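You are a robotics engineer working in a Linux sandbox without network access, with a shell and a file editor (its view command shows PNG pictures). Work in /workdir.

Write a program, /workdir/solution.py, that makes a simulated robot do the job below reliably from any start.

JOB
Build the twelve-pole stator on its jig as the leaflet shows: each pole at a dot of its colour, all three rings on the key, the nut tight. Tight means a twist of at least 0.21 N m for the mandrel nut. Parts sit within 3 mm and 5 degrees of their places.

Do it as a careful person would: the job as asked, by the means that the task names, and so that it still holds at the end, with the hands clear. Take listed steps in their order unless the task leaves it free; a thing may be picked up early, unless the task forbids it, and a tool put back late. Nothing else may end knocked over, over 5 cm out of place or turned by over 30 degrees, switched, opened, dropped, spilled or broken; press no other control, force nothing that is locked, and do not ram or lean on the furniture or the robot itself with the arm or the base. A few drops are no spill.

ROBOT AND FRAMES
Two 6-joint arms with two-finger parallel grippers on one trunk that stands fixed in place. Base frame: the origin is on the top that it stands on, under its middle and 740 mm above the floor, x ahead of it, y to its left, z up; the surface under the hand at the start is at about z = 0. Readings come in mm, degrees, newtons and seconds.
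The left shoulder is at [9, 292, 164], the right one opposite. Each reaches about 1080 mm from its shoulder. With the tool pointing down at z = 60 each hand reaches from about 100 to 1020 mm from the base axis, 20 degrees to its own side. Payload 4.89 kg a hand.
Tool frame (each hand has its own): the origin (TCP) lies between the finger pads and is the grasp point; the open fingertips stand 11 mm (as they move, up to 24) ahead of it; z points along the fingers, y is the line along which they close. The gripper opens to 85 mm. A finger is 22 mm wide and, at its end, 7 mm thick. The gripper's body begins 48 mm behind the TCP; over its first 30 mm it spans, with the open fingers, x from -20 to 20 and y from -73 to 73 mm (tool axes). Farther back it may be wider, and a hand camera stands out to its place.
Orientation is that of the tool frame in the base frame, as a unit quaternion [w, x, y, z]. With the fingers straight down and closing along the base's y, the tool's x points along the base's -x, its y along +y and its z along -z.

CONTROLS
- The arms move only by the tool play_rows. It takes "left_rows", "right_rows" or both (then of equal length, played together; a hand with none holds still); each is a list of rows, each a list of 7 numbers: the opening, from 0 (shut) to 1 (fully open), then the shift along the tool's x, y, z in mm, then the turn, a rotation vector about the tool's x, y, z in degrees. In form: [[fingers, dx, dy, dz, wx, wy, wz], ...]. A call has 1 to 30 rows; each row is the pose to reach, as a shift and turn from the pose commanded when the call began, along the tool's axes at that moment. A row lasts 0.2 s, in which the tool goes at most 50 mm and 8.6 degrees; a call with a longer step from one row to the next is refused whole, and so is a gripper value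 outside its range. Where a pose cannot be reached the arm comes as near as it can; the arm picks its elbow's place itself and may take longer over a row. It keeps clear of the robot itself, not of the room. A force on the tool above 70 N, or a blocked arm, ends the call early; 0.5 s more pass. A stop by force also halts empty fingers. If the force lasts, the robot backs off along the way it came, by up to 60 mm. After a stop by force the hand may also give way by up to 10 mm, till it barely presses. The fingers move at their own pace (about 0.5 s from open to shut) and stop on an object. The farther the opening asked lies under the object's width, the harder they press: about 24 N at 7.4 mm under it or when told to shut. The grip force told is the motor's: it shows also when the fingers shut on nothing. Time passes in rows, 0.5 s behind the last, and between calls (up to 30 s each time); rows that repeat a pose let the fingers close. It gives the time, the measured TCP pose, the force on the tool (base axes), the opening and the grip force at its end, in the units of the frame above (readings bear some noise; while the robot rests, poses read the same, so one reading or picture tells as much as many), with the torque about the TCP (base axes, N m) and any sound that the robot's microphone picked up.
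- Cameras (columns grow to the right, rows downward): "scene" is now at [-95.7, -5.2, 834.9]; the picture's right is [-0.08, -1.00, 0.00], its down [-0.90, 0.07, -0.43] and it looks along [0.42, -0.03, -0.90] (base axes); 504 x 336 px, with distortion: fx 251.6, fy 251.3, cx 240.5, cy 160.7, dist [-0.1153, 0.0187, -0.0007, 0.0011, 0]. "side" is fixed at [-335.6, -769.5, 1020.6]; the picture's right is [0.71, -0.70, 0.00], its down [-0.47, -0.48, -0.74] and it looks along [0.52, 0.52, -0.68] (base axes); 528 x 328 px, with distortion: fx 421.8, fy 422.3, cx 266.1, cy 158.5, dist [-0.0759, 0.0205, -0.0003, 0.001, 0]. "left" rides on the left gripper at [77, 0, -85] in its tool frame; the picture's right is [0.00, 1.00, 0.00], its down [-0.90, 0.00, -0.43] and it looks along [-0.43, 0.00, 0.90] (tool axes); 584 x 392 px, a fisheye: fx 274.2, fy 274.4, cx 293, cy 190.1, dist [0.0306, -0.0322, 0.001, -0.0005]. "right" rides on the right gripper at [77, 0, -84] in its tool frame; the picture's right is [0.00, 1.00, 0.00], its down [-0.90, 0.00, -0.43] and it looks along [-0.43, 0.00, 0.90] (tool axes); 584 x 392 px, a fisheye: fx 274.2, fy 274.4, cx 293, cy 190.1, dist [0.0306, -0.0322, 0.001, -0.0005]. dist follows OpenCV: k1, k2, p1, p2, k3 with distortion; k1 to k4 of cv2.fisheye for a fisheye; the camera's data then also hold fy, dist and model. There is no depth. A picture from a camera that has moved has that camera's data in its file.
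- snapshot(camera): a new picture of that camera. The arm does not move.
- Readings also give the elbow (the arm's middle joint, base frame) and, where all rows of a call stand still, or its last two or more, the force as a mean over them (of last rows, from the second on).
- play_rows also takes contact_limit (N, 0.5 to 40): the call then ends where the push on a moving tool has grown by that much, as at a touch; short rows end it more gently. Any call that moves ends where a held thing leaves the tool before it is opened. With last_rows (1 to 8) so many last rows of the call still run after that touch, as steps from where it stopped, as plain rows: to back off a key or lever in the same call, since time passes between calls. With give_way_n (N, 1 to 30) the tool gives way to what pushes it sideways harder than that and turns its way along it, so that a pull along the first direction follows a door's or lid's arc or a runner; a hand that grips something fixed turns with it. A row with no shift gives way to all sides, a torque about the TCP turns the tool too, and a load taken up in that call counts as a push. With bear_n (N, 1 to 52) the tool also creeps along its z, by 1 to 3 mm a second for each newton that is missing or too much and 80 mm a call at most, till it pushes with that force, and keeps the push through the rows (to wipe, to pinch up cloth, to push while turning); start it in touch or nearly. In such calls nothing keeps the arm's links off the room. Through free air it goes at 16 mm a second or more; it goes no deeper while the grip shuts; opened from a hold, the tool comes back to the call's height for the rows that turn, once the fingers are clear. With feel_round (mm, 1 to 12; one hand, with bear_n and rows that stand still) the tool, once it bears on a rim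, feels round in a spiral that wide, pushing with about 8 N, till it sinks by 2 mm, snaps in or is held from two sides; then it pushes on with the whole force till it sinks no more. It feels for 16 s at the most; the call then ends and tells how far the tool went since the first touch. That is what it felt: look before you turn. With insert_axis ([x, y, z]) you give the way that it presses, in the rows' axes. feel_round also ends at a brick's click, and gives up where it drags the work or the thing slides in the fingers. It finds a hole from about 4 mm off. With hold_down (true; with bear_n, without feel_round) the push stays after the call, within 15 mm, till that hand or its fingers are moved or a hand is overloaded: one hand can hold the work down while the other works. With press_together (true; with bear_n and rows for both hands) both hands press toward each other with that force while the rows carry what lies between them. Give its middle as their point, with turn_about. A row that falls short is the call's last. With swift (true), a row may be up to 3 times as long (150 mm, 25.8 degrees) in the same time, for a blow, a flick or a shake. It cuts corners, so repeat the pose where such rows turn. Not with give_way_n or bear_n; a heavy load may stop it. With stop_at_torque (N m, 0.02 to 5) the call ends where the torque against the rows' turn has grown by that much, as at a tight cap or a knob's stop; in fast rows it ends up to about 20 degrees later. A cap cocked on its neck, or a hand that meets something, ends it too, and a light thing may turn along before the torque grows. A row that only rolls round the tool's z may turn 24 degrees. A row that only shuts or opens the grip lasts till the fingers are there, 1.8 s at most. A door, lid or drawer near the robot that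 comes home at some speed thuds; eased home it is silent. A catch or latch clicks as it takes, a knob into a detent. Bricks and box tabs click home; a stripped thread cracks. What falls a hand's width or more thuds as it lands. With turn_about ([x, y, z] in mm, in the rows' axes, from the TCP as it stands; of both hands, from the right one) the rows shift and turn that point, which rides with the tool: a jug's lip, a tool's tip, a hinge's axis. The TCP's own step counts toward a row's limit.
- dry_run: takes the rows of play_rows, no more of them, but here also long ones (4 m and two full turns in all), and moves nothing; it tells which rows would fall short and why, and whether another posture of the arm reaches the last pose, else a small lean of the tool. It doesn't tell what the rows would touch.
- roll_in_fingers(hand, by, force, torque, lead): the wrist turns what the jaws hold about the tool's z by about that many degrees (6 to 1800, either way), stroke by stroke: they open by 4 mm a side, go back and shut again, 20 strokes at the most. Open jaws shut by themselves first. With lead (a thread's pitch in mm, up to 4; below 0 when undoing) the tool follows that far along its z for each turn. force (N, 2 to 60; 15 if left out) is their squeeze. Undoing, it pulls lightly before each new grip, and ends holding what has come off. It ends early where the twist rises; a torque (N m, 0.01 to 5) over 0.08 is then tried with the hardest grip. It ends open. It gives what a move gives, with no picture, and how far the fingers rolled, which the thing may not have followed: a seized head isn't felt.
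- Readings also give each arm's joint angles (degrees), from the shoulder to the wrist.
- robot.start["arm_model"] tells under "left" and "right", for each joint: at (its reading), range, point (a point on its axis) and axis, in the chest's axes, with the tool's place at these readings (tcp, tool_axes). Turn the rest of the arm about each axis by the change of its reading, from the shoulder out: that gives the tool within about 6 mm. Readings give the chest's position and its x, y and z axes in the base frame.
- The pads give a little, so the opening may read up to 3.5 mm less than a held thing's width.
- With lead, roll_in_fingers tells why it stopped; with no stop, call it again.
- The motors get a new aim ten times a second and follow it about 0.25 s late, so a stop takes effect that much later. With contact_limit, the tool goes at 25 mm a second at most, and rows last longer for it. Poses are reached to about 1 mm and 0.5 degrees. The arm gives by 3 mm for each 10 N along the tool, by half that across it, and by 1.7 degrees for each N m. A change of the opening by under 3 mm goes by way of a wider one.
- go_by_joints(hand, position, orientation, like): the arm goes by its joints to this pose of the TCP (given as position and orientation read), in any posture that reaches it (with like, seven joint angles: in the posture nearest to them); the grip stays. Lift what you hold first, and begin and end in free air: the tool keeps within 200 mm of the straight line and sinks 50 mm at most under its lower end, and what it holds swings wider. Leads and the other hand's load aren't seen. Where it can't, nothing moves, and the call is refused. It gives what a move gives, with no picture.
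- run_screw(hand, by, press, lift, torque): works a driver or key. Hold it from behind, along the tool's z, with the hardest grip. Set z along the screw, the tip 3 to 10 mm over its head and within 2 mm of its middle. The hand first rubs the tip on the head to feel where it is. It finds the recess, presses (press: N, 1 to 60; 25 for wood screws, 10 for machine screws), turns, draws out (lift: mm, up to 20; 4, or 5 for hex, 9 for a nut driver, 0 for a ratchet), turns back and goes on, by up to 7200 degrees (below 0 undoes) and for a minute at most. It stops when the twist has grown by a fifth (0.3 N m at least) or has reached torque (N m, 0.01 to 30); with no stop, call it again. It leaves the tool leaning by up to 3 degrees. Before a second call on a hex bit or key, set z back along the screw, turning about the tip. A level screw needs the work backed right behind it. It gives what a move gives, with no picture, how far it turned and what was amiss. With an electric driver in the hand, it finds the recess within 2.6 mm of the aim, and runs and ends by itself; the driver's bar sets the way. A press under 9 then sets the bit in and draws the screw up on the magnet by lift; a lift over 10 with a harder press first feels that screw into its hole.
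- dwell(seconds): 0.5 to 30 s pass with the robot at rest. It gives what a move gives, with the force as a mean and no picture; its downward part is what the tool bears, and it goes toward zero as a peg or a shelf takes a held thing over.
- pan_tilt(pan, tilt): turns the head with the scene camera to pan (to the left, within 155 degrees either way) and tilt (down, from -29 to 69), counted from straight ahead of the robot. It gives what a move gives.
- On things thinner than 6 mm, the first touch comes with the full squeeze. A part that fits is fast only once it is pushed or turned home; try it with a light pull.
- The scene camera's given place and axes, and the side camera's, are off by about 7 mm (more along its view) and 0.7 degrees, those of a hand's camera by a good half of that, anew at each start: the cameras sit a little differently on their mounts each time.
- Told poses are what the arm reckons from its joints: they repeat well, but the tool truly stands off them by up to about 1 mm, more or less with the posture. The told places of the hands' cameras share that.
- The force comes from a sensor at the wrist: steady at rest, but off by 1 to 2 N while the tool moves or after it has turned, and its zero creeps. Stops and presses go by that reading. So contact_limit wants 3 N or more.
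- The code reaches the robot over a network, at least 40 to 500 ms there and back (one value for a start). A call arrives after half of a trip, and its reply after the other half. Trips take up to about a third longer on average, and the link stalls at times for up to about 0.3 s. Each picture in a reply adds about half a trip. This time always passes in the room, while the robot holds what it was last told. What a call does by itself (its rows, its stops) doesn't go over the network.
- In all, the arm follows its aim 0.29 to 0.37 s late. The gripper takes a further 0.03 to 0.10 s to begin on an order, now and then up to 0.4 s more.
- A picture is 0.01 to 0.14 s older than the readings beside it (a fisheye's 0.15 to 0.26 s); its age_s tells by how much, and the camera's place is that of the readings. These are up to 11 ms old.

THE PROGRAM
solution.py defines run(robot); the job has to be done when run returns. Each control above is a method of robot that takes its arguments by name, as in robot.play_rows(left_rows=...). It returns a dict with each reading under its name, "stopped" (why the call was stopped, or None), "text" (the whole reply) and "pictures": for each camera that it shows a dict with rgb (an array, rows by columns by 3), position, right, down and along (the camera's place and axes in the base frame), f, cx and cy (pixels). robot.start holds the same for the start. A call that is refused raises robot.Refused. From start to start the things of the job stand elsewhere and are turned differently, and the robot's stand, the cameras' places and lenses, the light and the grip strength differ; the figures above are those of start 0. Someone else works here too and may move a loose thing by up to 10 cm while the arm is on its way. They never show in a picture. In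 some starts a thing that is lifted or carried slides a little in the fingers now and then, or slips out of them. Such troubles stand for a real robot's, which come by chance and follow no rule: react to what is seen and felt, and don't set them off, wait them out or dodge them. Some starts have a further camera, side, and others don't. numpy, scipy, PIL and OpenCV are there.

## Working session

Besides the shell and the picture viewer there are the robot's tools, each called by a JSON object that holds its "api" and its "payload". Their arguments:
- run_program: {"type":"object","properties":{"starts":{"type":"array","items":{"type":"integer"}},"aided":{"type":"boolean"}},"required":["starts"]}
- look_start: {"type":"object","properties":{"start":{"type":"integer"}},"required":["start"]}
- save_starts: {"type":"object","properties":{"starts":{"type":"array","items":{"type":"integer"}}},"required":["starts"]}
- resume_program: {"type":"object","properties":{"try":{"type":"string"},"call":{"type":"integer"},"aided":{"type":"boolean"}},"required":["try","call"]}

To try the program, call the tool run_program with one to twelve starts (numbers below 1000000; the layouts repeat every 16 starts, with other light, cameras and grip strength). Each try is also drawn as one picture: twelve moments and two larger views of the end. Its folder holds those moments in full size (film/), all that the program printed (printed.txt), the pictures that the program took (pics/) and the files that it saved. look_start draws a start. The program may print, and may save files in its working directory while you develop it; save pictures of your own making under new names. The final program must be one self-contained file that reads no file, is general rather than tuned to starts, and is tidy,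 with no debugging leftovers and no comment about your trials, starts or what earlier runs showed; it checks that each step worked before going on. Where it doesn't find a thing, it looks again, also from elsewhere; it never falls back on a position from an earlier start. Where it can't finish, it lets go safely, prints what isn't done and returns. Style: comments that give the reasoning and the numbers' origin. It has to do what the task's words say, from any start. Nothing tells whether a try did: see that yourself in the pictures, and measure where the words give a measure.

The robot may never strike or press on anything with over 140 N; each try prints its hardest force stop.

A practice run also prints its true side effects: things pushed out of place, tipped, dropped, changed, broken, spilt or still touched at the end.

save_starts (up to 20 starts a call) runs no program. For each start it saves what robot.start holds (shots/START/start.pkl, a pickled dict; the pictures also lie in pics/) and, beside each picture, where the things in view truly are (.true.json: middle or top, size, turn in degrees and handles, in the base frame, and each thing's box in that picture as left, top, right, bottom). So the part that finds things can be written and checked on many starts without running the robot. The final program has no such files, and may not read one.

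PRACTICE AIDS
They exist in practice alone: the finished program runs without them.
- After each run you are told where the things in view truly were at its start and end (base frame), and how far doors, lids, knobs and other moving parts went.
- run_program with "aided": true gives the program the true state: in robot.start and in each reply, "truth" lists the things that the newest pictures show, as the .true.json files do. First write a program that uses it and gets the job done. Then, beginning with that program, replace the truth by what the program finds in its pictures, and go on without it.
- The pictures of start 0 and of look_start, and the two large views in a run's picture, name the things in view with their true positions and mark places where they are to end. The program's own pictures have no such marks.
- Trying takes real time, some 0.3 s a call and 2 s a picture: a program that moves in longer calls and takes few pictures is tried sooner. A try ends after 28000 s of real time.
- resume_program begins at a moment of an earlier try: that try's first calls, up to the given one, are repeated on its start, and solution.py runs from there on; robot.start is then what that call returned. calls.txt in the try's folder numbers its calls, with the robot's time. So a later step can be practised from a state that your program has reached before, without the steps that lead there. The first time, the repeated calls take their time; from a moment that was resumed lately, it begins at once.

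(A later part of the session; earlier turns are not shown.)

```bash
cd /workdir; ls dev dev/src; wc -l dev/src/*.py; ls runs | tail -20
```

```text
dev:
base0.py
cal0.py
cal1.py
cal_003_start0_left.pkl
cal_003_start0_right.pkl
cal_003_start5_left.pkl
cal_003_start5_right.pkl
d1.py
d2.py
d3.py
d4.py
d5.py
d6.py
d7.py
d8.py
d9.py
dbg.py
e1.py
e2.py
e3.py
e4.py
e5.py
e6.py
ed.py
flip.py
geo.py
h1.py
h2.py
h3.py
k1.py
k2.py
lg.sh
m2.py
m3.py
meas.py
mk.sh
mont.py
n1.py
n2.py
nut0.py
opt_pole.py
probe.py
q1.py
q2.py
q3.py
q4.py
q5.py
q6.py
q7.py
rec.py
s1.py
s2.py
s3.py
s4.py
s5.py
s6.py
s7.py
sd1.py
sd2.py
sh.py
sh2.py
shapes_par.py
sol.py
src
src_018
t1.py
t2.py
t3.py
tg.py
tg2.py
tl.py
torture.py
v4.py
x0.py
x_nut.py

dev/src:
a_head.py
b_shapes.py
c_view.py
d_jig.py
e_parts.py
f_arm.py
g_cell.py
h_grips.py
i_bench.py
j_job.py
   101 dev/src/a_head.py
   169 dev/src/b_shapes.py
   245 dev/src/c_view.py
   118 dev/src/d_jig.py
   316 dev/src/e_parts.py
   296 dev/src/f_arm.py
   122 dev/src/g_cell.py
   128 dev/src/h_grips.py
   313 dev/src/i_bench.py
   273 dev/src/j_job.py
  2081 total
018_start14
018_start15
018_start2
018_start5
019_start10
019_start14
019_start4
020_start1
020_start10
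020_start13
020_start5
021_start10
021_start13
021_start5
022_start10
022_start13
022_start5
023_start10
023_start13
023_start5
```

```bash
cd /workdir/dev; cat src/f_arm.py src/g_cell.py
```

```text
# ---------------------------------------------------------------- keeping clear

class Setback(Exception):
    """A step did not go as planned."""


class Unreachable(Setback):
    """A move was not begun, since the arm can't make it."""


class Impasse(Exception):
    """The job can't go on."""


def block(low, high, pose=np.eye(4), rounding=0.0):
    """An obstacle: a box between two corners in the pose's frame, grown by a rounding."""
    low, high = np.array(low, float), np.array(high, float)
    return inverse(pose @ shift(*(low + high) / 2)), (high - low) / 2, rounding


def rod(start, end, radius):
    along = unit(np.subtract(end, start))
    across = unit(np.cross(along, [0.31, 0.57, 0.76]))
    return block((0, 0, 0), (0, 0, length(np.subtract(end, start))),
                 frame(across, np.cross(along, across), along, start), radius)


def gaps(balls, obstacles):
    """The gap of each obstacle to each ball (a row of x, y, z and radius)."""
    poses, halves, roundings = map(np.array, zip(*obstacles))
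    beyond = np.abs(balls[:, :3] @ poses[:, :3, :3].swapaxes(1, 2) + poses[:, None, :3, 3]) - halves[:, None]
    return np.linalg.norm(np.maximum(beyond, 0), axis=2) + np.minimum(beyond.max(2), 0) - roundings[:, None] - balls[:, 3]


def clearance(balls, obstacles):
    return gaps(balls, obstacles).min()


def drum(radius, low, high, pose):
    """An upright cylinder, as a star of boxes."""
    half = 0.27 * radius
    return [block((-radius, -half, low), (radius, half, high), pose @ turn(z=angle)) for angle in range(0, 180, 30)]


def bench_block(top):
    return block((-2000, -2000, -100), (2000, 2000, top))


# The head's mast with its bracket and foot, as triangulated.
MAST = [rod((0, 0, 105), (-200, 0, 800), 18), block((-110, -25, 85), (74, 25, 108)),
        block((-20, -20, -50), (20, 20, 60), rounding=25), block((-240, -70, 770), (-60, 70, 920))]


def walls(jig):
    """The jig is bolted to the bench, 615 mm from the wall on the left and 500 mm from the one behind."""
    place = shift(*jig[:2, 3])
    return [block((-2000, 612, -100), (2000, 900, 2000), place), block((497, -2000, -100), (800, 2000, 2000), place)]


def leaflet_block(foot):
    half = LEAFLET_WIDTH / 2 + 10
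    return block((0, -half, 0), (140, half, LEAFLET_HEIGHT), foot @ turn(y=LEAFLET_LEAN))


# ---------------------------------------------------------------- the arms

DOWN = turn(y=180)      # the fingers point down, the camera is on the robot's side
FULL_OPENING = 85.0
ROW_SHIFT, ROW_TURN = 45.0, 8.0  # a little under a row's limits
TRAVEL_HEIGHT = 160.0   # of the TCP: a held pole clears the mandrel by 20 mm


def finger_points(opening):
    """Points all over the fingers and their links, in the tool frame."""
    boxes = gripper_boxes(opening)[:-1]
    shares = np.array(list(itertools.product(np.linspace(0, 1, 4), repeat=3)))
    return (boxes[:, :1] + shares * (boxes[:, 1:] - boxes[:, :1])).reshape(-1, 3)


def hand_balls(tool, opening):
    """Balls that stand for fingers, palm, wrist and camera."""
    rest = np.array([[0, 0, -90, 42], [0, 0, -120, 42], [0, 0, -160, 44], [0, 0, -200, 46], [0, 0, -228, 46],
                     [0, 0, -255, 48], [80, 0, -98, 26], [48, 0, -115, 24]])
    balls = np.vstack([at_height(finger_points(opening), 0), rest])
    return np.column_stack([carry(tool, balls[:, :3]), balls[:, 3]])


def underside(balls):
    return (balls[:, 2] - balls[:, 3]).min()


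class Arm:
    """One arm: its geometry, its moves and its camera."""

    def __init__(self, robot, hand):
        self.robot, self.hand = robot, hand
        model = robot.start["arm_model"][hand]
        chest = frame(*robot.start["chest axes"], robot.start["chest position"])
        self.used = np.any(model["axis"], axis=1)  # of the seven joints told, six exist
        self.rest_points = carry(chest, model["point"])[self.used]
        self.rest_axes = np.array([unit(axis) for axis in np.array(model["axis"])[self.used] @ chest[:3, :3].T])
        self.rest_joints = np.array(model["at"])[self.used]
        self.rest_tool = chest @ frame(*model["tool_axes"], model["tcp"])
        self.limits = np.array(model["range"])[self.used] + [4, -4]
        self.limits[2] = 15, 156  # short of straight, and of the forearm meeting the arm's foot
        self.base = self.rest_points[0]
        self.mount, self.jig, self.parked_at = NOMINAL_MOUNT, None, None
        self.read(robot.start)
        self.aim, self.asked_opening = self.pose, FULL_OPENING

    # Geometry

    def bearing(self, point):
        return np.degrees(np.arctan2(point[1] - self.base[1], point[0] - self.base[0]))

    def chain(self, joints):
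        """The tool's pose, and each joint's point and axis."""
        moved, points, axes = np.eye(4), [], []
        for point, axis, angle in zip(self.rest_points, self.rest_axes, joints - self.rest_joints):
            points.append(carry(moved, point))
            axes.append(moved[:3, :3] @ axis)
            swing = turn(*axis * angle)
            swing[:3, 3] = point - swing[:3, :3] @ point
            moved = moved @ swing
        return moved @ self.rest_tool, np.array(points), np.array(axes)

    def solve(self, pose, near=None):
        """Joint angles for a pose, with the elbow up or close to given ones; None if out of reach."""
        if near is None:
            wrist = carry(pose, [0, 0, -242]) - self.base
            # The wrist sits 134 mm to the inner side of the arm's plane.
            swing = np.arctan2(wrist[1], wrist[0]) * self.rest_axes[0, 2] - np.arcsin(min(1, 134 / length(wrist[:2])))
            joints = np.array([np.degrees(swing), 10.0, 110.0, 120.0, 90.0, 0.0])
            now = self.chain(joints)[0]
            twist = inverse(now) @ pose
            joints[5] = np.degrees(np.arctan2(twist[1, 0] - twist[0, 1], twist[0, 0] + twist[1, 1]))
            joints[5] *= np.sign(self.rest_axes[5] @ self.rest_tool[:3, 2])
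        else:
            joints = np.array(near, float)
        for _ in range(20):
            now, points, axes = self.chain(joints)
            error = np.concatenate([pose[:3, 3] - now[:3, 3], rotation_vector(pose @ inverse(now))])
            if length(error) < 0.05:
                joints[5] = wrap(joints[5]) if near is None else joints[5]
                return joints if (joints == joints.clip(*self.limits.T)).all() and 20 < joints[4] < 160 else None
            jacobian = np.vstack([np.radians(np.cross(axes, now[:3, 3] - points)).T, axes.T])
            step = np.linalg.solve(jacobian.T @ jacobian + 1e-3 * np.eye(6), jacobian.T @ error)
            joints += step * min(1.0, 30 / np.abs(step).max())
        return None

    def links(self, joints):
        """The tool's pose and the links as (start, end, radius), from the foot outward."""
        tool, (base, shoulder, elbow, wrist1, wrist2, wrist3), _ = self.chain(joints)
        inward = unit(shoulder - base)
        return tool, [(base * [1, 1, 0], base * [1, 1, 0.1], 76), (base * [1, 1, 0], base * [1, 1, 1.1], 62),
                      (base, shoulder + 20 * inward, 64), (shoulder, elbow + 131 * inward, 56),
                      (elbow, elbow + 150 * inward, 63), (elbow, wrist1, 46),
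                      (wrist1 - 15 * inward, wrist2, 46), (wrist2 + 15 * unit(wrist2 - wrist3), wrist3, 46)]

    def body(self, joints):
        """The whole arm as obstacles for the other one."""
        tool, links = self.links(joints)
        return [rod(*link) for link in links] + [block((-45, -75, -300), (105, 75, 25), tool)]

    def room(self, joints, opening, obstacles):
        """The least gap of the arm to the obstacles, to itself and, but for the hand, to the work."""
        tool, links = self.links(joints)
        hand = hand_balls(tool, opening)
        rest = np.vstack([at_height(np.linspace(start, end, 2 + int(length(end - start) / 50)), radius)
                          for start, end, radius in links[2:-1]])  # the hand's balls include the last link
        work = [bench_block(47)]  # up to the top of a pole on a tray
        work += [] if self.jig is None else [rod(self.jig[:3, 3], carry(self.jig, [0, 0, 45]), 55)]
        return min(clearance(np.vstack([hand, rest]), obstacles), clearance(rest, work),
                   clearance(hand, [rod(*link) for link in links[:6]]))

    def swing_through(self, postures):
        """Joint angles and poses, a row apart, along straight lines in joint space."""
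        path = []
        for start, end in zip(postures, postures[1:]):
            probes = [self.chain(joints)[0] for joints in np.linspace(start, end, 7)]
            rows = 6 * np.max([np.divide(apart(a, b), (ROW_SHIFT, ROW_TURN)) for a, b in zip(probes, probes[1:])])
            path += [(joints, self.chain(joints)[0]) for joints in np.linspace(start, end, int(rows) + 2)[1:]]
        return path

    def route(self, start, goal, opening, obstacles):
        """A free path between two postures, or None. It rises, crosses and comes down,
        by a wider way where the short one is blocked."""
        ends = [self.chain(joints)[0] for joints in (start, goal)]
        needed = min(12.0, *(self.room(joints, opening, obstacles) - 1 for joints in (start, goal)))
        lowest = min(TRAVEL_HEIGHT, *(pose[2, 3] for pose in ends)) - 8

        def above(joints, pose, height, inward):
            aside = inward * unit(np.array([300.0, 1.0]) - pose[:2, 3])
            rise = max(0.0, height - pose[2, 3])
            return [self.solve(shift(*aside * share ** 2, rise * share) @ pose, joints) for share in (0.3, 0.6, 1.0)]

        detours = [(TRAVEL_HEIGHT, 0), (TRAVEL_HEIGHT, 70), (280, 0), (280, 70), (TRAVEL_HEIGHT, 160), (380, 160)]
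        rises, descents = ([above(joints, pose, *detour) for detour in detours] for joints, pose in zip((start, goal), ends))
        own_side = self.solve(shift(330, 0.3 * self.base[1], 280) @ DOWN)
        own_side[5] = (start[5] + goal[5]) / 2
        for first, last, stops in sorted(itertools.product(range(6), range(6), range(2)), key=sum):
            postures = [start, *rises[first], *[own_side] * stops, *descents[last][::-1], goal]
            if any(joints is None for joints in postures):
                continue
            postures = [start] + [b for a, b in zip(postures, postures[1:]) if np.abs(a - b).max() > 0.05]
            path = self.swing_through(postures)
            if all(pose[2, 3] > lowest and self.room(joints, opening, obstacles) > needed for joints, pose in path):
                return [pose for _, pose in path] or ends[1:]
        return None

    # Moves

    def read(self, reply):
        w, x, y, z = reply[self.hand + "_orientation"]
        self.pose = shift(*reply[self.hand + "_position"])
        self.pose[:3, :3] = Rotation.from_quat([x, y, z, w]).as_matrix()
        self.joints = np.array(reply[self.hand + "_joint angles"])[self.used]
        self.opening = float(np.clip(reply[self.hand + "_width"], 0, FULL_OPENING))
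        self.force = np.array(reply.get(self.hand + "_mean force", reply[self.hand + "_wrist_force"]))
        self.reply = reply

    def rows(self, poses):
        return {self.hand + "_rows": [[self.asked_opening / FULL_OPENING, *difference(self.aim, pose).tolist()]
                                      for pose in poses]}

    def follow(self, poses, **options):
        """Plays a row for each pose. Returns True if a touch that was asked for ended it.

        Rows count from the pose last commanded, which the robot doesn't tell, so it is kept here.
        """
        for first in range(0, len(poses), 20):  # 20 rows turn by less than half a turn
            part = poses[first:first + 20]
            self.read(self.robot.play_rows(**self.rows(part), **options))
            self.parked_at = None
            stopped = self.reply["stopped"]
            if stopped and "as was asked" in stopped:
                # The command now lies on the line that was played, as far along as the tool got.
                line = difference(self.aim, part[-1])
                share = difference(self.aim, self.pose)[:3] @ line[:3] / max(line[:3] @ line[:3], 1e-6)
                self.aim = self.aim @ nudge(line * np.clip(share, 0, 1))
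                return True
            if stopped or "out of reach" in self.reply["text"] or apart(self.pose, part[-1])[0] > 15:
                self.aim = self.pose
                raise Setback((stopped or f"the {self.hand} arm fell short").split(";")[0])
            self.aim = part[-1]
        return False

    def confirm(self, poses, by_any_way=False):
        """Asks the robot too, which keeps a wider berth of itself than the model here does."""
        answer = self.robot.dry_run(**self.rows(poses))["text"]
        if "fall short" in answer and not (by_any_way and "another posture" in answer):
            log('  unreachable', poses[-1][:3,3], answer[answer.find('('):][:110])
            raise Unreachable(answer)

    def renew_aim(self):
        """The commanded pose drifts from the one kept here, by a little at each stop. A move by joints sets it anew."""
        x, y, z, w = Rotation.from_matrix(self.aim[:3, :3]).as_quat().tolist()
        try:
            self.read(self.robot.go_by_joints(hand=self.hand, position=self.aim[:3, 3].tolist(), orientation=[w, x, y, z],
                                              like=self.reply[self.hand + "_joint angles"]))
        except self.robot.Refused as refusal:
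            raise Unreachable(str(refusal)) from None

    def move(self, pose, pace=ROW_SHIFT, rest=0, **options):
        """Goes straight to a pose at pace mm a row, and stays for some rows."""
        line = difference(self.aim, pose)
        count = int(max(length(line[:3]) / pace, length(line[3:]) / ROW_TURN)) + 1
        return self.follow([self.aim @ nudge(line * (i + 1) / count) for i in range(count)] + [pose] * rest, **options)

    def set_opening(self, opening, rest=3):
        self.asked_opening = float(np.clip(opening, 0, FULL_OPENING))
        self.follow([self.aim] * rest)

    def roll(self, by, lead, torque):
        """Turns a nut between the fingers, and leaves them open. Returns whether the torque was reached."""
        self.read(self.robot.roll_in_fingers(hand=self.hand, by=by, lead=lead, torque=torque))
        self.aim, self.asked_opening = self.pose, self.opening
        log('  roll', self.pose[:3,3], self.reply['text'][self.reply['text'].find('fingers rolled'):].replace(chr(10),'|'))
        return "rose to the torque asked for" in self.reply["text"]

    def look(self, obstacles=()):
        picture = self.robot.snapshot(camera=self.hand)["pictures"][self.hand]
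        # The picture tells the tool's turn with one digit more than the readings do.
        tool = frame(picture["right"], picture["down"], picture["along"], picture["position"]) @ inverse(NOMINAL_MOUNT)
        tool[:3, 3] = self.pose[:3, 3]
        fingers = [block(*box, tool) for box in gripper_boxes(self.opening)[:-1]]
        return View(picture, tool @ self.mount, self.hand, tool, [*fingers, *obstacles])


def looking_at(point, distance, yaw, lean, above_middle=0.0):
    """The tool pose whose camera has the point at that distance, so many degrees above the
    picture's middle. The camera looks straight down at a lean of 25.5 degrees."""
    pose = turn(z=yaw) @ DOWN @ turn(y=lean)
    return shift(*point - carry(pose @ NOMINAL_MOUNT @ turn(x=above_middle), [0, 0, distance])) @ pose


# ---------------------------------------------------------------- the two arms together

# An idle arm stands upright, with its hand 690 mm up and so above the other arm. Only
# its shoulder is then in the way, and that is swung to one of these angles.
PARKING_SWINGS = (10.0, 35.0, 60.0, 75.0, -12.0)


def parked(swing):
    return np.array([swing, 0.0, 32.0, 32.0, 90.0, 0.0])


class Cell:
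    """Moves one arm at a time, with the other one out of its way."""

    def __init__(self, robot):
        self.robot = robot
        self.arms = [Arm(robot, "left"), Arm(robot, "right")]
        self.leaflet = find_leaflet(self.fixed_view(robot.start["pictures"]["scene"]))
        self.fixtures = MAST + [leaflet_block(self.leaflet)]
        self.jig = None

    @staticmethod
    def fixed_view(picture):
        return View(picture, frame(picture["right"], picture["down"], picture["along"], picture["position"]))

    def other(self, arm):
        return self.arms[arm is self.arms[0]]

    def obstacles(self, arm, swing=None):
        other = self.other(arm)
        return self.fixtures + other.body(other.joints if swing is None else parked(swing))

    def reach(self, arm, poses, opening):
        """How an arm can take some poses in a row: the room that it has there (up to
        20 mm), its first posture and the other arm's swing. None if it can't."""
        postures = []
        for pose in poses:
            postures.append(arm.solve(pose, postures[-1] if postures else None))
            if postures[-1] is None:
                return None
        best = None
        for swing in sorted(PARKING_SWINGS, key=lambda swing: swing != self.other(arm).parked_at):
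            obstacles = self.obstacles(arm, swing)
            room = min(20.0, *(arm.room(joints, opening, obstacles) for joints in postures))
            if room > (best[0] + 0.5 if best else 2.0):
                best = room, postures[0], swing
            if room >= min(20.0, *(arm.room(joints, opening, self.fixtures) for joints in postures)):
                break
        return best

    def travel(self, arm, joints, pose=None, then=()):
        path = arm.route(arm.joints, joints, max(arm.opening, arm.asked_opening), self.obstacles(arm))
        if path is None:
            raise Unreachable(f"no free way for the {arm.hand} arm")
        path += [path[-1] if pose is None else pose] * 2  # at rest, so that a picture taken next is not one from the way
        for first in range(0, len(path), 20):
            arm.confirm(path[first:first + 20] + list(then if first + 20 >= len(path) else ()))
            arm.follow(path[first:first + 20])

    def park(self, arm, swing):
        if arm.parked_at != swing:
            self.travel(arm, parked(swing))
            arm.parked_at = swing

    def go(self, arm, pose, then=()):
        """Brings an arm to a pose, such that the poses which follow can be taken too."""
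        way = self.reach(arm, [pose, *then], arm.asked_opening or arm.opening)
        if way is None:
            raise Unreachable(f"the {arm.hand} arm can't reach {np.round(pose[:3, 3])}")
        _, joints, swing = way
        if self.other(arm).parked_at != swing:
            try:
                self.park(self.other(arm), swing)
            except Unreachable:
                self.park(arm, PARKING_SWINGS[0])
                self.park(self.other(arm), swing)
        if then:
            arm.confirm([min(then, key=lambda pose: pose[2, 3])], by_any_way=True)
        self.travel(arm, joints, pose, then)
        if then or apart(arm.aim, arm.pose)[0] > 3:
            arm.renew_aim()

    def view_from(self, arm, poses):
        """A picture from the first of the poses that the arm gets to with room to spare."""
        for pose in poses:
            if self.jig is not None and clearance(hand_balls(pose, arm.asked_opening), drum(30, 0, 95, self.jig)) < 10:
                continue  # too near the finished stack's top
            way = self.reach(arm, [pose], arm.asked_opening)
            if way and way[0] >= 15:
                try:
                    self.go(arm, pose)
                    return arm.look(self.obstacles(arm))
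                except Unreachable:
                    continue
        return None

    def calibrate(self, arm):
        """Finds the jig and this hand's camera mount. Returns the views taken."""
        arm.asked_opening = FULL_OPENING
        for y in (0, 150, -150, 0):
            overview = self.view_from(arm, [looking_at(np.array([300, y, 0]), 380, 0, 15)])
            jig = overview and find_jig(overview)
            if jig is None:
                continue
            if self.jig is None:
                self.fixtures += walls(jig)
            self.jig = jig
            # Views from all round tell the mount's shift from the jig's; different leans tell its height.
            middle, views = carry(jig, [0, 0, PLATE_TOP]), [overview]
            for yaw, distance, lean, above in ((90, 230, 0, 5), (10, 210, 20, 8), (-50, 280, -18, 0),
                                               (-100, 215, 0, 18), (-180, 235, 0, 0)):
                yaws = (yaw + np.array([0, 15, -15, 35, -35, -60, 100])) * np.sign(arm.base[1])
                view = self.view_from(arm, [looking_at(middle, distance, angle, lean, above) for angle in yaws])
                views += [view] if view else []
            mount, jig, misfit = calibrate(views, jig)
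            jig = face_the_key(views, jig) if misfit < 0.5 else None
            if jig is not None:
                arm.mount, arm.jig, self.jig = mount, jig, jig
                return views
        raise Setback("the jig was not found")
```

```bash
cd /workdir/dev; cat src/h_grips.py src/i_bench.py
```

```text
# ---------------------------------------------------------------- grips

def all_round(step, x=0.0, start=0):
    return [shift(x) @ turn(z=angle) for angle in range(start, 360, step)]


# Where the pads can press on a part. A hold has frames in which the pads close along y
# and touch along z; then the width, the lowest and highest z of the contact, and the z
# that the pads must stay above. Only a part's first hold leaves room for building it in.
HOLDS = {
    "hub": [(all_round(30), 58.0, 5, 20, 1)],                                        # on the teeth
    "flange": [(all_round(15), 33.8, 9, 16.7, 7), (all_round(15), 56.8, 0, 3.5, -9)],  # on the boss, on the rim
    "star ring": [(all_round(15), 54.0, 1.8, 8.4, 1.5)],                             # above the tabs
    "terminal ring": [(all_round(15), 57.0, 1.5, 8, 1)],
    "nut": [(all_round(15), 29.6, 12, 22.5, 4)],                                     # on the head
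    **dict.fromkeys(POLE_COLOURS, [
        (all_round(180, start=90), 20.6, 32.4, 41.4, 29),                            # on the flanges, above the steel
        (all_round(180, -1.2, 90), 30.0, 9, 27, 2),                                  # on dovetail and shoe
        (all_round(180, 9.5), 25.0, 7.5, 27.5, 2),                                   # on the shoe's edges
        (all_round(180, 8.0), 22.6, 30, 41, 29),                                     # on the outer flange's edges
        ([shift(z=20.7) @ turn(x=angle) for angle in (90, -90)], 41.4, -7, 7, -30)])}  # on top and bottom
STEEPEST = 61.0  # the hand's lean from upright at which its body nears the bench
HOVER = 42.0     # the open fingers wait this far back from their grip, above any part


def slant(tool):
    return 180.0 - tilt(tool)


def way_in(tool):
    return [tool @ shift(z=-back) for back in (HOVER, HOVER / 2, 0)]


def has_free_way(tool, opening, obstacles):
    """Whether the hand, from the knuckles back, stays well clear on its way to a grip and away."""
    balls = hand_balls(np.eye(4), opening)
    balls = balls[balls[:, 2] < -18]
    swept = np.vstack([np.column_stack([carry(pose, balls[:, :3]), balls[:, 3]]) for pose in way_in(tool)])
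    return clearance(swept, obstacles) > 8


class Grip:
    """A way to hold a part. pose is the tool's in the part's frame."""

    def __init__(self, part, pose, rank, width, opening):
        self.pose, self.width, self.opening = pose, width, opening
        # A pole must go deep into its slot before it is let go, and the nut is turned about the tool's axis.
        steepest = 16 if part.shape is POLE or part.name == "flange" else 1 if part.name == "nut" else 31
        self.fit_to_build = rank == 0 and slant(pose) < steepest and abs(carry(inverse(pose), [0, 0, part.shape.height])[0]) < 6
        # The attitude in which the part can be set down: as upright as the hand, which must
        # not come under it, allows. If there is none, then as it lay. A ring that is stood on
        # its edge falls upright from a tilt of 72 degrees; from more, it rolls away.
        self.resting, most = attitude_of(part.pose), 72 if part.shape.height < 19 else 180
        axis = unit(np.cross([0, 0, 1], pose[:3, 2]) + 1e-6 * pose[:3, 1])
        for lean in range(55, 25, -5) if abs(pose[2, 1]) < 0.5 else ():
            attitude = turn(*axis * max(0.0, slant(pose) - lean))
            bench = carry(attitude, part.shape.corners)[:, 2].min()
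            if tilt(attitude) < most and underside(hand_balls(attitude @ pose, opening)) > bench - 1:
                self.resting = attitude
                break


class Clutter:
    """Where views show sharp edges round a part: low things without a model, such as a tray's rim."""
    HEIGHT, REACH = 13.0, 90

    def __init__(self, part, views):
        self.corner = part.middle[:2] - self.REACH
        grid = level_grid(self.corner, self.corner + 2 * self.REACH, 1.0, 9.0)
        edges = np.full(grid.shape[:2], np.inf, np.float32)
        for view in views:
            shade = np.log(view.sample(grid)[0].mean(-1).clip(0) + 15)
            sharp = np.abs(cv2.GaussianBlur(shade, (0, 0), 1) - cv2.GaussianBlur(shade, (0, 0), 2))
            outline = np.zeros(grid.shape[:2], np.uint8)
            eye, corners = view.camera[:3, 3], carry(part.pose, part.shape.corners)
            cast = eye + (corners - eye) * (9.0 - eye[2]) / (corners[:, 2:] - eye[2])
            cv2.fillConvexPoly(outline, cv2.convexHull((cast[:, :2] - self.corner)[:, ::-1].astype(np.int32)), 1)
            clear = ~grow(outline | ~view.shows(grid), 3)
            edges = np.where(clear, np.minimum(edges, ndimage.maximum_filter(sharp * clear, 7)), edges)
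        self.edges = np.clip(np.where(np.isfinite(edges), edges, 0) / 0.03 - 0.5, 0, 1)

    def under(self, points):
        low = points[points[:, 2] < self.HEIGHT]
        return ndimage.map_coordinates(self.edges, (low[:, :2] - self.corner).T, order=0).max(initial=0.0)


def pad_placings(part):
    """Tool poses on each hold, from all sides and as deep as the bench allows,
    with the hold's rank and width and the length of the contact."""
    bench = max(carry(part.pose, part.shape.corners)[:, 2].min(), 0) + 1.0
    for rank, (frames, width, low, high, lowest) in enumerate(HOLDS[part.name]):
        line, tip = np.linspace([0, 0, low], [0, 0, high], 21), fingertip(width)
        corners = np.array(list(itertools.product((-11, 11), (-width / 2 - 9, width / 2 + 9), [tip])))
        for hold, lean in itertools.product(frames, range(-180, 180, 15)):
            attitude = DOWN @ turn(y=lean)
            steepness = np.cos(np.radians(slant(part.pose @ hold @ attitude)))
            for aside in (0, -7, 7, -9, 9) if steepness > np.cos(np.radians(STEEPEST)) else ():
                pose = shift(*line.mean(0)) @ attitude @ shift(aside, 0, max((high - low) / 2, 3.0) - tip)
                too_deep = [0.0, (bench - carry(part.pose @ hold @ pose, corners)[:, 2].min()) / steepness]
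                if abs(lean) < 80:
                    too_deep.append((lowest - carry(pose, corners)[:, 2].min()) / np.cos(np.radians(lean)))
                pose = pose @ shift(z=-max(too_deep))
                on_pad = carry(inverse(pose), line)
                contact = (high - low) * np.mean((np.abs(on_pad[:, 0]) < 11) & (on_pad[:, 2] < tip + 0.1))
                # From the side, pads that must stay above a pole's steel would reach onto it.
                if contact > 3.0 and (abs(lean) < 80 or lowest < 20):
                    yield hold @ pose, rank, width, contact - abs(aside) / 7


def grips(part, obstacles, clutter=None):
    """The grips on a part that leave the hand clear of the obstacles, best first."""
    near = [obstacle for obstacle in obstacles if clearance(at_height(part.middle[None], 0), [obstacle]) < 300]
    near.append(bench_block(-8))
    found = []
    for pose, rank, width, contact in pad_placings(part):
        tool = part.pose @ pose
        for spare in (11.0, 6.0):
            balls = hand_balls(tool, width + spare)
            gap = clearance(balls, near)
            if gap > 4:
                break
        grip = Grip(part, pose, rank, width, width + spare)
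        cost = ((slant(tool) / 40) ** 2 + (slant(grip.resting @ pose) / 40) ** 2 + slant(pose) / 60
                + tilt(grip.resting) / 6 + 12 / contact + 6 / np.clip(gap, 0.1, 8) + 6 / spare
                + 4 * (not grip.fit_to_build) + (3 * clutter.under(balls) if clutter else 0))
        found += [(cost, grip)] if gap > 1.5 and underside(balls[balls[:, 3] > 0]) > 5 else []
    return [grip for _, grip in sorted(found, key=lambda entry: entry[0])]


# ---------------------------------------------------------------- the loose parts

TOUCH = 6.0       # N; well above the force sensor's error
CREEP = 1.5       # mm a row: the arm's lag then adds some 8 N to a touch


class Bench:
    """Knows where the loose parts are, picks them up and sets them down."""

    def __init__(self, cell):
        self.cell, self.parts, self.built, self.views = cell, [], [], []
        self.held = None        # arm, part and grip
        self.lost_at = None     # where the part in work was last, if it isn't known where it is now
        self.dropped = set()    # names of parts that may lie anyhow
        self.mishaps = []       # places where a step failed
        self.failed_grips = []  # tool poses at which a finger met something

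    def blocks(self, but=None):
        """The jig and the parts as obstacles."""
        jig = self.cell.jig
        return (drum(PLATE_RADIUS, 0, PLATE_TOP, jig) + drum(22.6, 0, 18, jig) + drum(12, 0, KEY_TOP, jig)
                + drum(5, 0, STUD_TOP, jig)
                + [box for part in self.parts + self.built if part is not but for box in part.blocks()])

    def may_hold_a_part(self, point):
        """Whether a point lies on the open bench. The next job's kit begins 440 mm to the right of the jig."""
        feet = [rod(arm.base * [1, 1, 0], arm.base, 70) for arm in self.cell.arms]
        taken = self.cell.fixtures + feet + drum(PLATE_RADIUS - 3, 0, 30, self.cell.jig)
        return clearance(np.array([[*point[:2], 15, 0]]), taken) > 3 and point[1] > self.cell.jig[1, 3] - 470

    def doubts(self, part):
        return sum(length(place - part.middle) < 15 for place in self.mishaps)

    def missing(self, name):
        """How many parts of a name aren't known for sure. Below zero, one was taken for what it isn't."""
        known = [part for part in self.parts if part.certain and not self.doubts(part)] + self.built
        return len(STEPS[name]) - sum(part.name == name for part in known)

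    def may_have_rolled(self, name):
        return name in self.dropped and name not in POLE_COLOURS and self.missing(name) > 0

    def lose(self, part):
        """Strikes a part off the list; it will be looked for anew."""
        self.parts = [other for other in self.parts if other is not part]
        self.lost_at = part.middle
        self.mishaps.append(part.middle)

    # Looking

    def overview(self, arm, point, turned_by=0):
        """A view of some 400 mm of the bench round a point."""
        arm.asked_opening = FULL_OPENING
        outward = arm.bearing(point) + turned_by
        return self.cell.view_from(arm, [looking_at(point * [1, 1, 0], distance, outward + yaw, lean, 12)
                                         for distance in (330, 400) for lean in (10, 0, -10) for yaw in (0, 40, -40)])

    def survey(self, arm, turned_by=0):
        """Each arm looks at the far bench on its own side, and at the near bench round the other arm."""
        side = np.sign(arm.base[1])
        for x, y in ((430, 60), (420, 320), (250, 200), (90, -120), (150, -330)):
            view = self.overview(arm, np.array([x, y * side, 0.0]), turned_by)
            self.views += [view] if view else []

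    def note(self, found):
        self.parts = found + [old for old in self.parts if all(length(old.middle - new.middle) > 20 for new in found)]

    def take_stock(self, views, low=(-100, -520), high=(660, 540)):
        self.note(find_parts(views, low, high, self.may_hold_a_part))

    def arms_for(self, point):
        """The arm that reaches a point more easily comes first; neither reaches near its own foot."""
        return sorted(self.cell.arms, key=lambda arm: abs(length((point - arm.base)[:2]) - 500))

    def comb(self, name, views, centre, reach, top):
        """Looks for one part in any attitude and on top of anything, up to a height."""
        others = [part for part in self.parts if part.shape is POLE or part.certain and self.missing(part.name) >= 0]
        solids = [box for part in others + self.built for box in part.blocks()]
        solids += drum(PLATE_RADIUS, 0, PLATE_TOP, self.cell.jig) + self.cell.fixtures
        solids = [box for box in solids + [bench_block(0)] if clearance(at_height(centre[None], 0), [box]) < 1.5 * reach]
        middles = layers(centre, reach, 1.6, np.arange(6, top, 4))
        for row in middles:
            row[gaps(at_height(row, 0), solids).min(0) < 3] = middles[-1, -1]
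        for view in views:  # its built twins would draw the search to themselves
            view.screens = [*view.screens, *(box for part in self.built if part.name == name for box in part.blocks())]
        fits = [part for part in fit_anyhow(name, middles, views, 10)
                if part.convincing and clearance(at_height(part.middle[None], 0), solids) > 1]
        # A ring that seems to stand on its edge is more likely a tray's rim.
        return [part for part in fits if part.certain or name == "nut" or not 45 < tilt(part.pose) < 135]

    def note_best(self, fits):
        self.note(sorted(fits, key=lambda part: self.doubts(part) / 4 - part.merit)[:1])

    def search_round(self, name, point):
        """Looks for a lost part as far round a point as it may have been moved or have rolled."""
        arm, jig = self.arms_for(point)[0], self.cell.jig[:3, 3]
        views = list(filter(None, (self.overview(arm, point, angle) for angle in (35, -35))))
        if views:
            self.take_stock(views, point[:2] - 140, point[:2] + 140)
        if self.missing(name) > 0 and length((point - jig)[:2]) < PLATE_RADIUS + 100:
            poses = (looking_at(jig + [0, 0, 30], 240, arm.bearing(jig) + yaw, -2, 10) for yaw in (-90, 0, 90))
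            round_jig = list(filter(None, (self.cell.view_from(arm, [pose]) for pose in poses)))
            if round_jig:
                self.note_best(self.comb(name, round_jig, jig, PLATE_RADIUS + 12, STUD_TOP + 16))
        if views and self.may_have_rolled(name):
            self.note_best(self.comb(name, views, point * [1, 1, 0], 140, 32))

    def search_everywhere(self, name, turned_by):
        self.views = []
        for arm in self.cell.arms:
            self.survey(arm, turned_by)
        self.take_stock(self.views)
        if self.may_have_rolled(name):
            tiles = [(best_views(self.views, centre, 3), centre)
                     for centre in level_grid((-20, -440), (720, 540), 160, 0).reshape(-1, 3)]
            fits = [part for views, centre in tiles if len(views) > 1 for part in self.comb(name, views, centre, 85, 32)]
            self.note_best(part for part in fits if part.merit > 0.45 and self.may_hold_a_part(part.middle))

    def find(self, name):
        """A part of that name; the whole bench is searched again if none is known."""
        if self.lost_at is not None:
            self.search_round(name, self.lost_at)
            self.lost_at = None
        for turned_by in (45, -45, None):
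            parts = [part for part in self.parts if part.name == name and (part.certain or turned_by != 45)]
            if parts:  # one that lies on the jig is in the way of the others
                return max(parts, key=lambda part: part.merit - self.doubts(part) + 3 * (not self.may_hold_a_part(part.middle)))
            if turned_by is not None:
                self.search_everywhere(name, turned_by)
        raise Impasse(f"the {name} part is nowhere in sight")

    def close_view(self, arm, part, views):
        """A close view from another side than those so far. The part is kept out of the hand's shadow."""
        arm.asked_opening, point = FULL_OPENING, part.middle
        screens = self.cell.obstacles(arm) + self.blocks(but=part)

        def is_useful(pose):
            eye = carry(pose, NOMINAL_MOUNT[:3, 3])
            sight = np.column_stack([np.linspace(point, eye, 12), np.linspace(22, 0, 12)])[3:]
            return (clearance(sight, screens) > 0
                    and all(unit(eye - point) @ unit(view.camera[:3, 3] - point) < 0.94 for view in views))  # 20 degrees

        poses = (looking_at(point, distance, arm.bearing(point) + yaw, lean, 10)
                 for distances, leans in (((160, 210, 280), (-6, -20)), ((160, 210, 280), (10, 25)), ((350,), (10, -6, -20)))
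                 for distance in distances for lean in leans for yaw in (45, -45, 0, 90, -90, 135, -135))
        return self.cell.view_from(arm, filter(is_useful, poses))

    def inspect(self, arm, part):
        """Locates a part closely with one hand's camera. Returns the views."""
        views = []
        for _ in range(4):
            view = self.close_view(arm, part, views)
            if view is None:
                break
            views.append(view)
            if len(views) < 2:
                continue
            found = locate(part.name, part.middle, 12, views, part.shape is POLE or part.name in self.dropped)
            if not found.convincing or not all(found.shows_in(view) for view in views):
                self.lose(part)
                raise Setback("it is not where it was")
            found = found.refitted(views)
            if part.name in (*POLE_COLOURS, "nut") or tilt(found.pose) > 45 or find_keyway(found, views):
                part.pose = found.pose
                return views
        raise Unreachable("it can't be seen well enough")

    # Handling

    def plans(self, part, arms, seats, clutter=None):
        """Arms and grips with which a part can be picked up, and then built in or else set down."""
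        def failures(grip):
            steps = [apart(part.pose @ grip.pose @ turn(z=flip), tool) for tool in self.failed_grips for flip in (0, 180)]
            return sum(distance < 5 and angle < 10 for distance, angle in steps)

        others = self.blocks(but=part)
        for grip in sorted(grips(part, self.cell.fixtures + others, clutter), key=failures):
            tool = part.pose @ grip.pose
            for arm in arms if slant(tool) < 20 or has_free_way(tool, grip.opening, others) else ():
                if self.cell.reach(arm, way_in(tool), grip.opening):
                    goals = [arm.jig @ seat @ grip.pose for seat in seats]
                    if not grip.fit_to_build or any(self.cell.reach(arm, [shift(z=75) @ goal, goal], grip.width) for goal in goals):
                        yield arm, grip

    def pick_up(self, part, seats):
        first = next(self.plans(part, self.arms_for(part.middle), seats), None)
        arm = first[0] if first else self.arms_for(part.middle)[0]
        for arm in (arm, self.cell.other(arm)):
            try:
                views = self.inspect(arm, part)
            except Unreachable:
                continue
            for _, grip in itertools.islice(self.plans(part, [arm], seats, Clutter(part, views)), 200):
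                way, arm.asked_opening = way_in(part.pose @ grip.pose), grip.opening
                try:
                    self.cell.go(arm, way[0], way[1:])
                except Unreachable:
                    continue
                return self.grasp(arm, part, grip, views)
        self.mishaps.append(part.middle)
        raise Setback("no grip on it is in reach")

    def grasp(self, arm, part, grip, views):
        view = arm.look(self.cell.obstacles(arm))
        found = part.refitted(views + [view])
        self.lose(part)  # until it is felt between the fingers
        if not found.shows_in(view) or length(found.middle - part.middle) > 2.5:
            raise Setback("it has moved")
        part.pose = found.pose
        tool = part.pose @ grip.pose
        if (arm.move(tool @ shift(z=-HOVER / 2), pace=5, contact_limit=TOUCH)
                or arm.move(tool, pace=2.5, rest=2, contact_limit=TOUCH)):
            self.failed_grips.append(tool)
            arm.move(tool @ shift(z=-HOVER), pace=10)
            raise Setback("a finger met something")
        arm.set_opening(0)
        if abs(arm.opening - grip.width) > (3.0 if grip.fit_to_build else 5.0):
            self.failed_grips.append(tool)
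            arm.set_opening(grip.opening)
            arm.move(tool @ shift(z=-HOVER), pace=10)
            raise Setback("the fingers missed it")
        # The pads centre and square the part between them; along them it stays where it was.
        missed = difference(tool, arm.pose)
        grip.pose, grip.width = grip.pose @ shift(missed[0], 0, missed[2]), arm.opening
        self.held, self.lost_at = (arm, part, grip), None
        self.mishaps.pop()
        arm.move(shift(z=8) @ arm.aim, pace=4)
        arm.move(arm.aim @ shift(z=8 - HOVER), pace=15)

    def feel_held(self):
        arm, _, grip = self.held
        if abs(arm.opening - grip.width) > 4.0:
            raise Setback("it has slipped from the fingers")

    def see_held(self, view):
        """Makes sure that the part has not slid or turned between the pads. One view tells too
        little of where it has gone to build it in like that, but enough to set it down."""
        self.feel_held()
        _, part, grip = self.held
        expected = view.tool @ inverse(grip.pose)
        fits = [Part(part.name, view.tool @ shift(x, 0, z) @ inverse(grip.pose), [view], (4, 0.3, 4, 0.5, 2, 0.5),
                     stages=(1.5, 1.0), axes=grip.pose) for x, z in ((0, 0), (0, 4), (0, 9), (5, 4), (-4, 2))]
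        found = max(fits, key=lambda fitted: fitted.score * fitted.edges)
        middle = carry(expected, part.shape.middle)
        slide = length(np.cross(found.middle - middle, unit(middle - view.camera[:3, 3])))
        log('  held', round(slide,1), (view.tool[:3,:3].T@(found.middle-middle)).round(1), round(apart(found.pose, expected)[1],1), np.array([found.score, found.edges]), trh(self, view))
        if slide > 1.5 or apart(found.pose, expected)[1] > 4 or found.edges < 0.35:
            grip.pose = inverse(found.pose) @ view.tool
            raise Setback("it has slid in the fingers")

    def free_spots(self, near):
        """Plain places on the bench with room all round; near and roomy ones first."""
        spots = level_grid((140, -380), (480, 380), 20, 0).reshape(-1, 3)
        feet = [rod(arm.base * [1, 1, 0], arm.base, 120) for arm in self.cell.arms]  # with the berth that the robot keeps
        obstacles = self.cell.fixtures + feet + self.blocks()
        rooms = gaps(at_height(spots + [0, 0, 10], 0), obstacles).min(0).clip(max=110)
        for point, room in sorted(zip(spots, rooms), key=lambda entry: length(entry[0] - near) - 4 * entry[1]):
            if room > 55:
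                area = point + level_grid((-36, -36), (36, 36), 1.5, 0)
                for view in best_views(self.views, point, 1):
                    shade = cv2.GaussianBlur(np.log(view.sample(area)[0].mean(-1).clip(0) + 15), (0, 0), 1)
                    if view.shows(area).all() and np.abs(shade - cv2.GaussianBlur(shade, (0, 0), 2)).max() < 0.04:
                        yield point

    def release(self, spare):
        arm, part, grip = self.held
        part.pose = arm.pose @ inverse(grip.pose)
        self.held, self.lost_at = None, part.middle
        arm.set_opening(grip.width + spare)

    def set_down(self):
        """Stands the held part on a free spot, as upright as the grip allows."""
        arm, part, grip = self.held
        obstacles = self.blocks() + [bench_block(-10)]
        for room, point in ((room, point) for room in (8, 2) for point in self.free_spots(arm.pose[:3, 3])):
            for yaw in range(0, 360, 30):
                attitude = turn(z=heading(arm.pose) - heading(grip.resting @ grip.pose) + yaw) @ grip.resting
                pose = shift(*point[:2], resting_height(part.shape, attitude)) @ attitude @ shift(*-part.shape.middle)
                tool = pose @ grip.pose
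                way = [shift(z=60) @ tool, tool, shift(z=5) @ tool @ shift(z=-HOVER)]
                reach = self.cell.reach(arm, way, grip.opening)
                if not reach or reach[0] < room or not has_free_way(tool, grip.opening, obstacles):
                    continue
                try:
                    self.cell.go(arm, way[0], way[1:])
                except Unreachable:
                    continue
                self.feel_held()
                if arm.move(shift(z=20) @ tool, pace=5, contact_limit=TOUCH):  # something has been put there
                    arm.move(way[0])
                    break
                arm.move(shift(z=-3) @ tool, pace=CREEP, contact_limit=3)
                self.release(11)
                self.note([part])
                self.lost_at = None
                arm.move(shift(z=5) @ arm.aim @ shift(z=-HOVER), pace=12)
                return
        raise Impasse("there is no place to set a part down")

    def free_hand(self):
        """Sets down what a hand holds, or notes where it was lost."""
        if not self.held:
            return
        arm, part, grip = self.held
        arm.set_opening(0)
        if abs(arm.opening - grip.width) > 4.0 or tilt(grip.resting) > 20:
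            self.dropped.add(part.name)
        if arm.opening < 1.0:
            self.held, self.lost_at = None, arm.pose[:3, 3]
        else:
            grip.width = arm.opening
            self.set_down()
```

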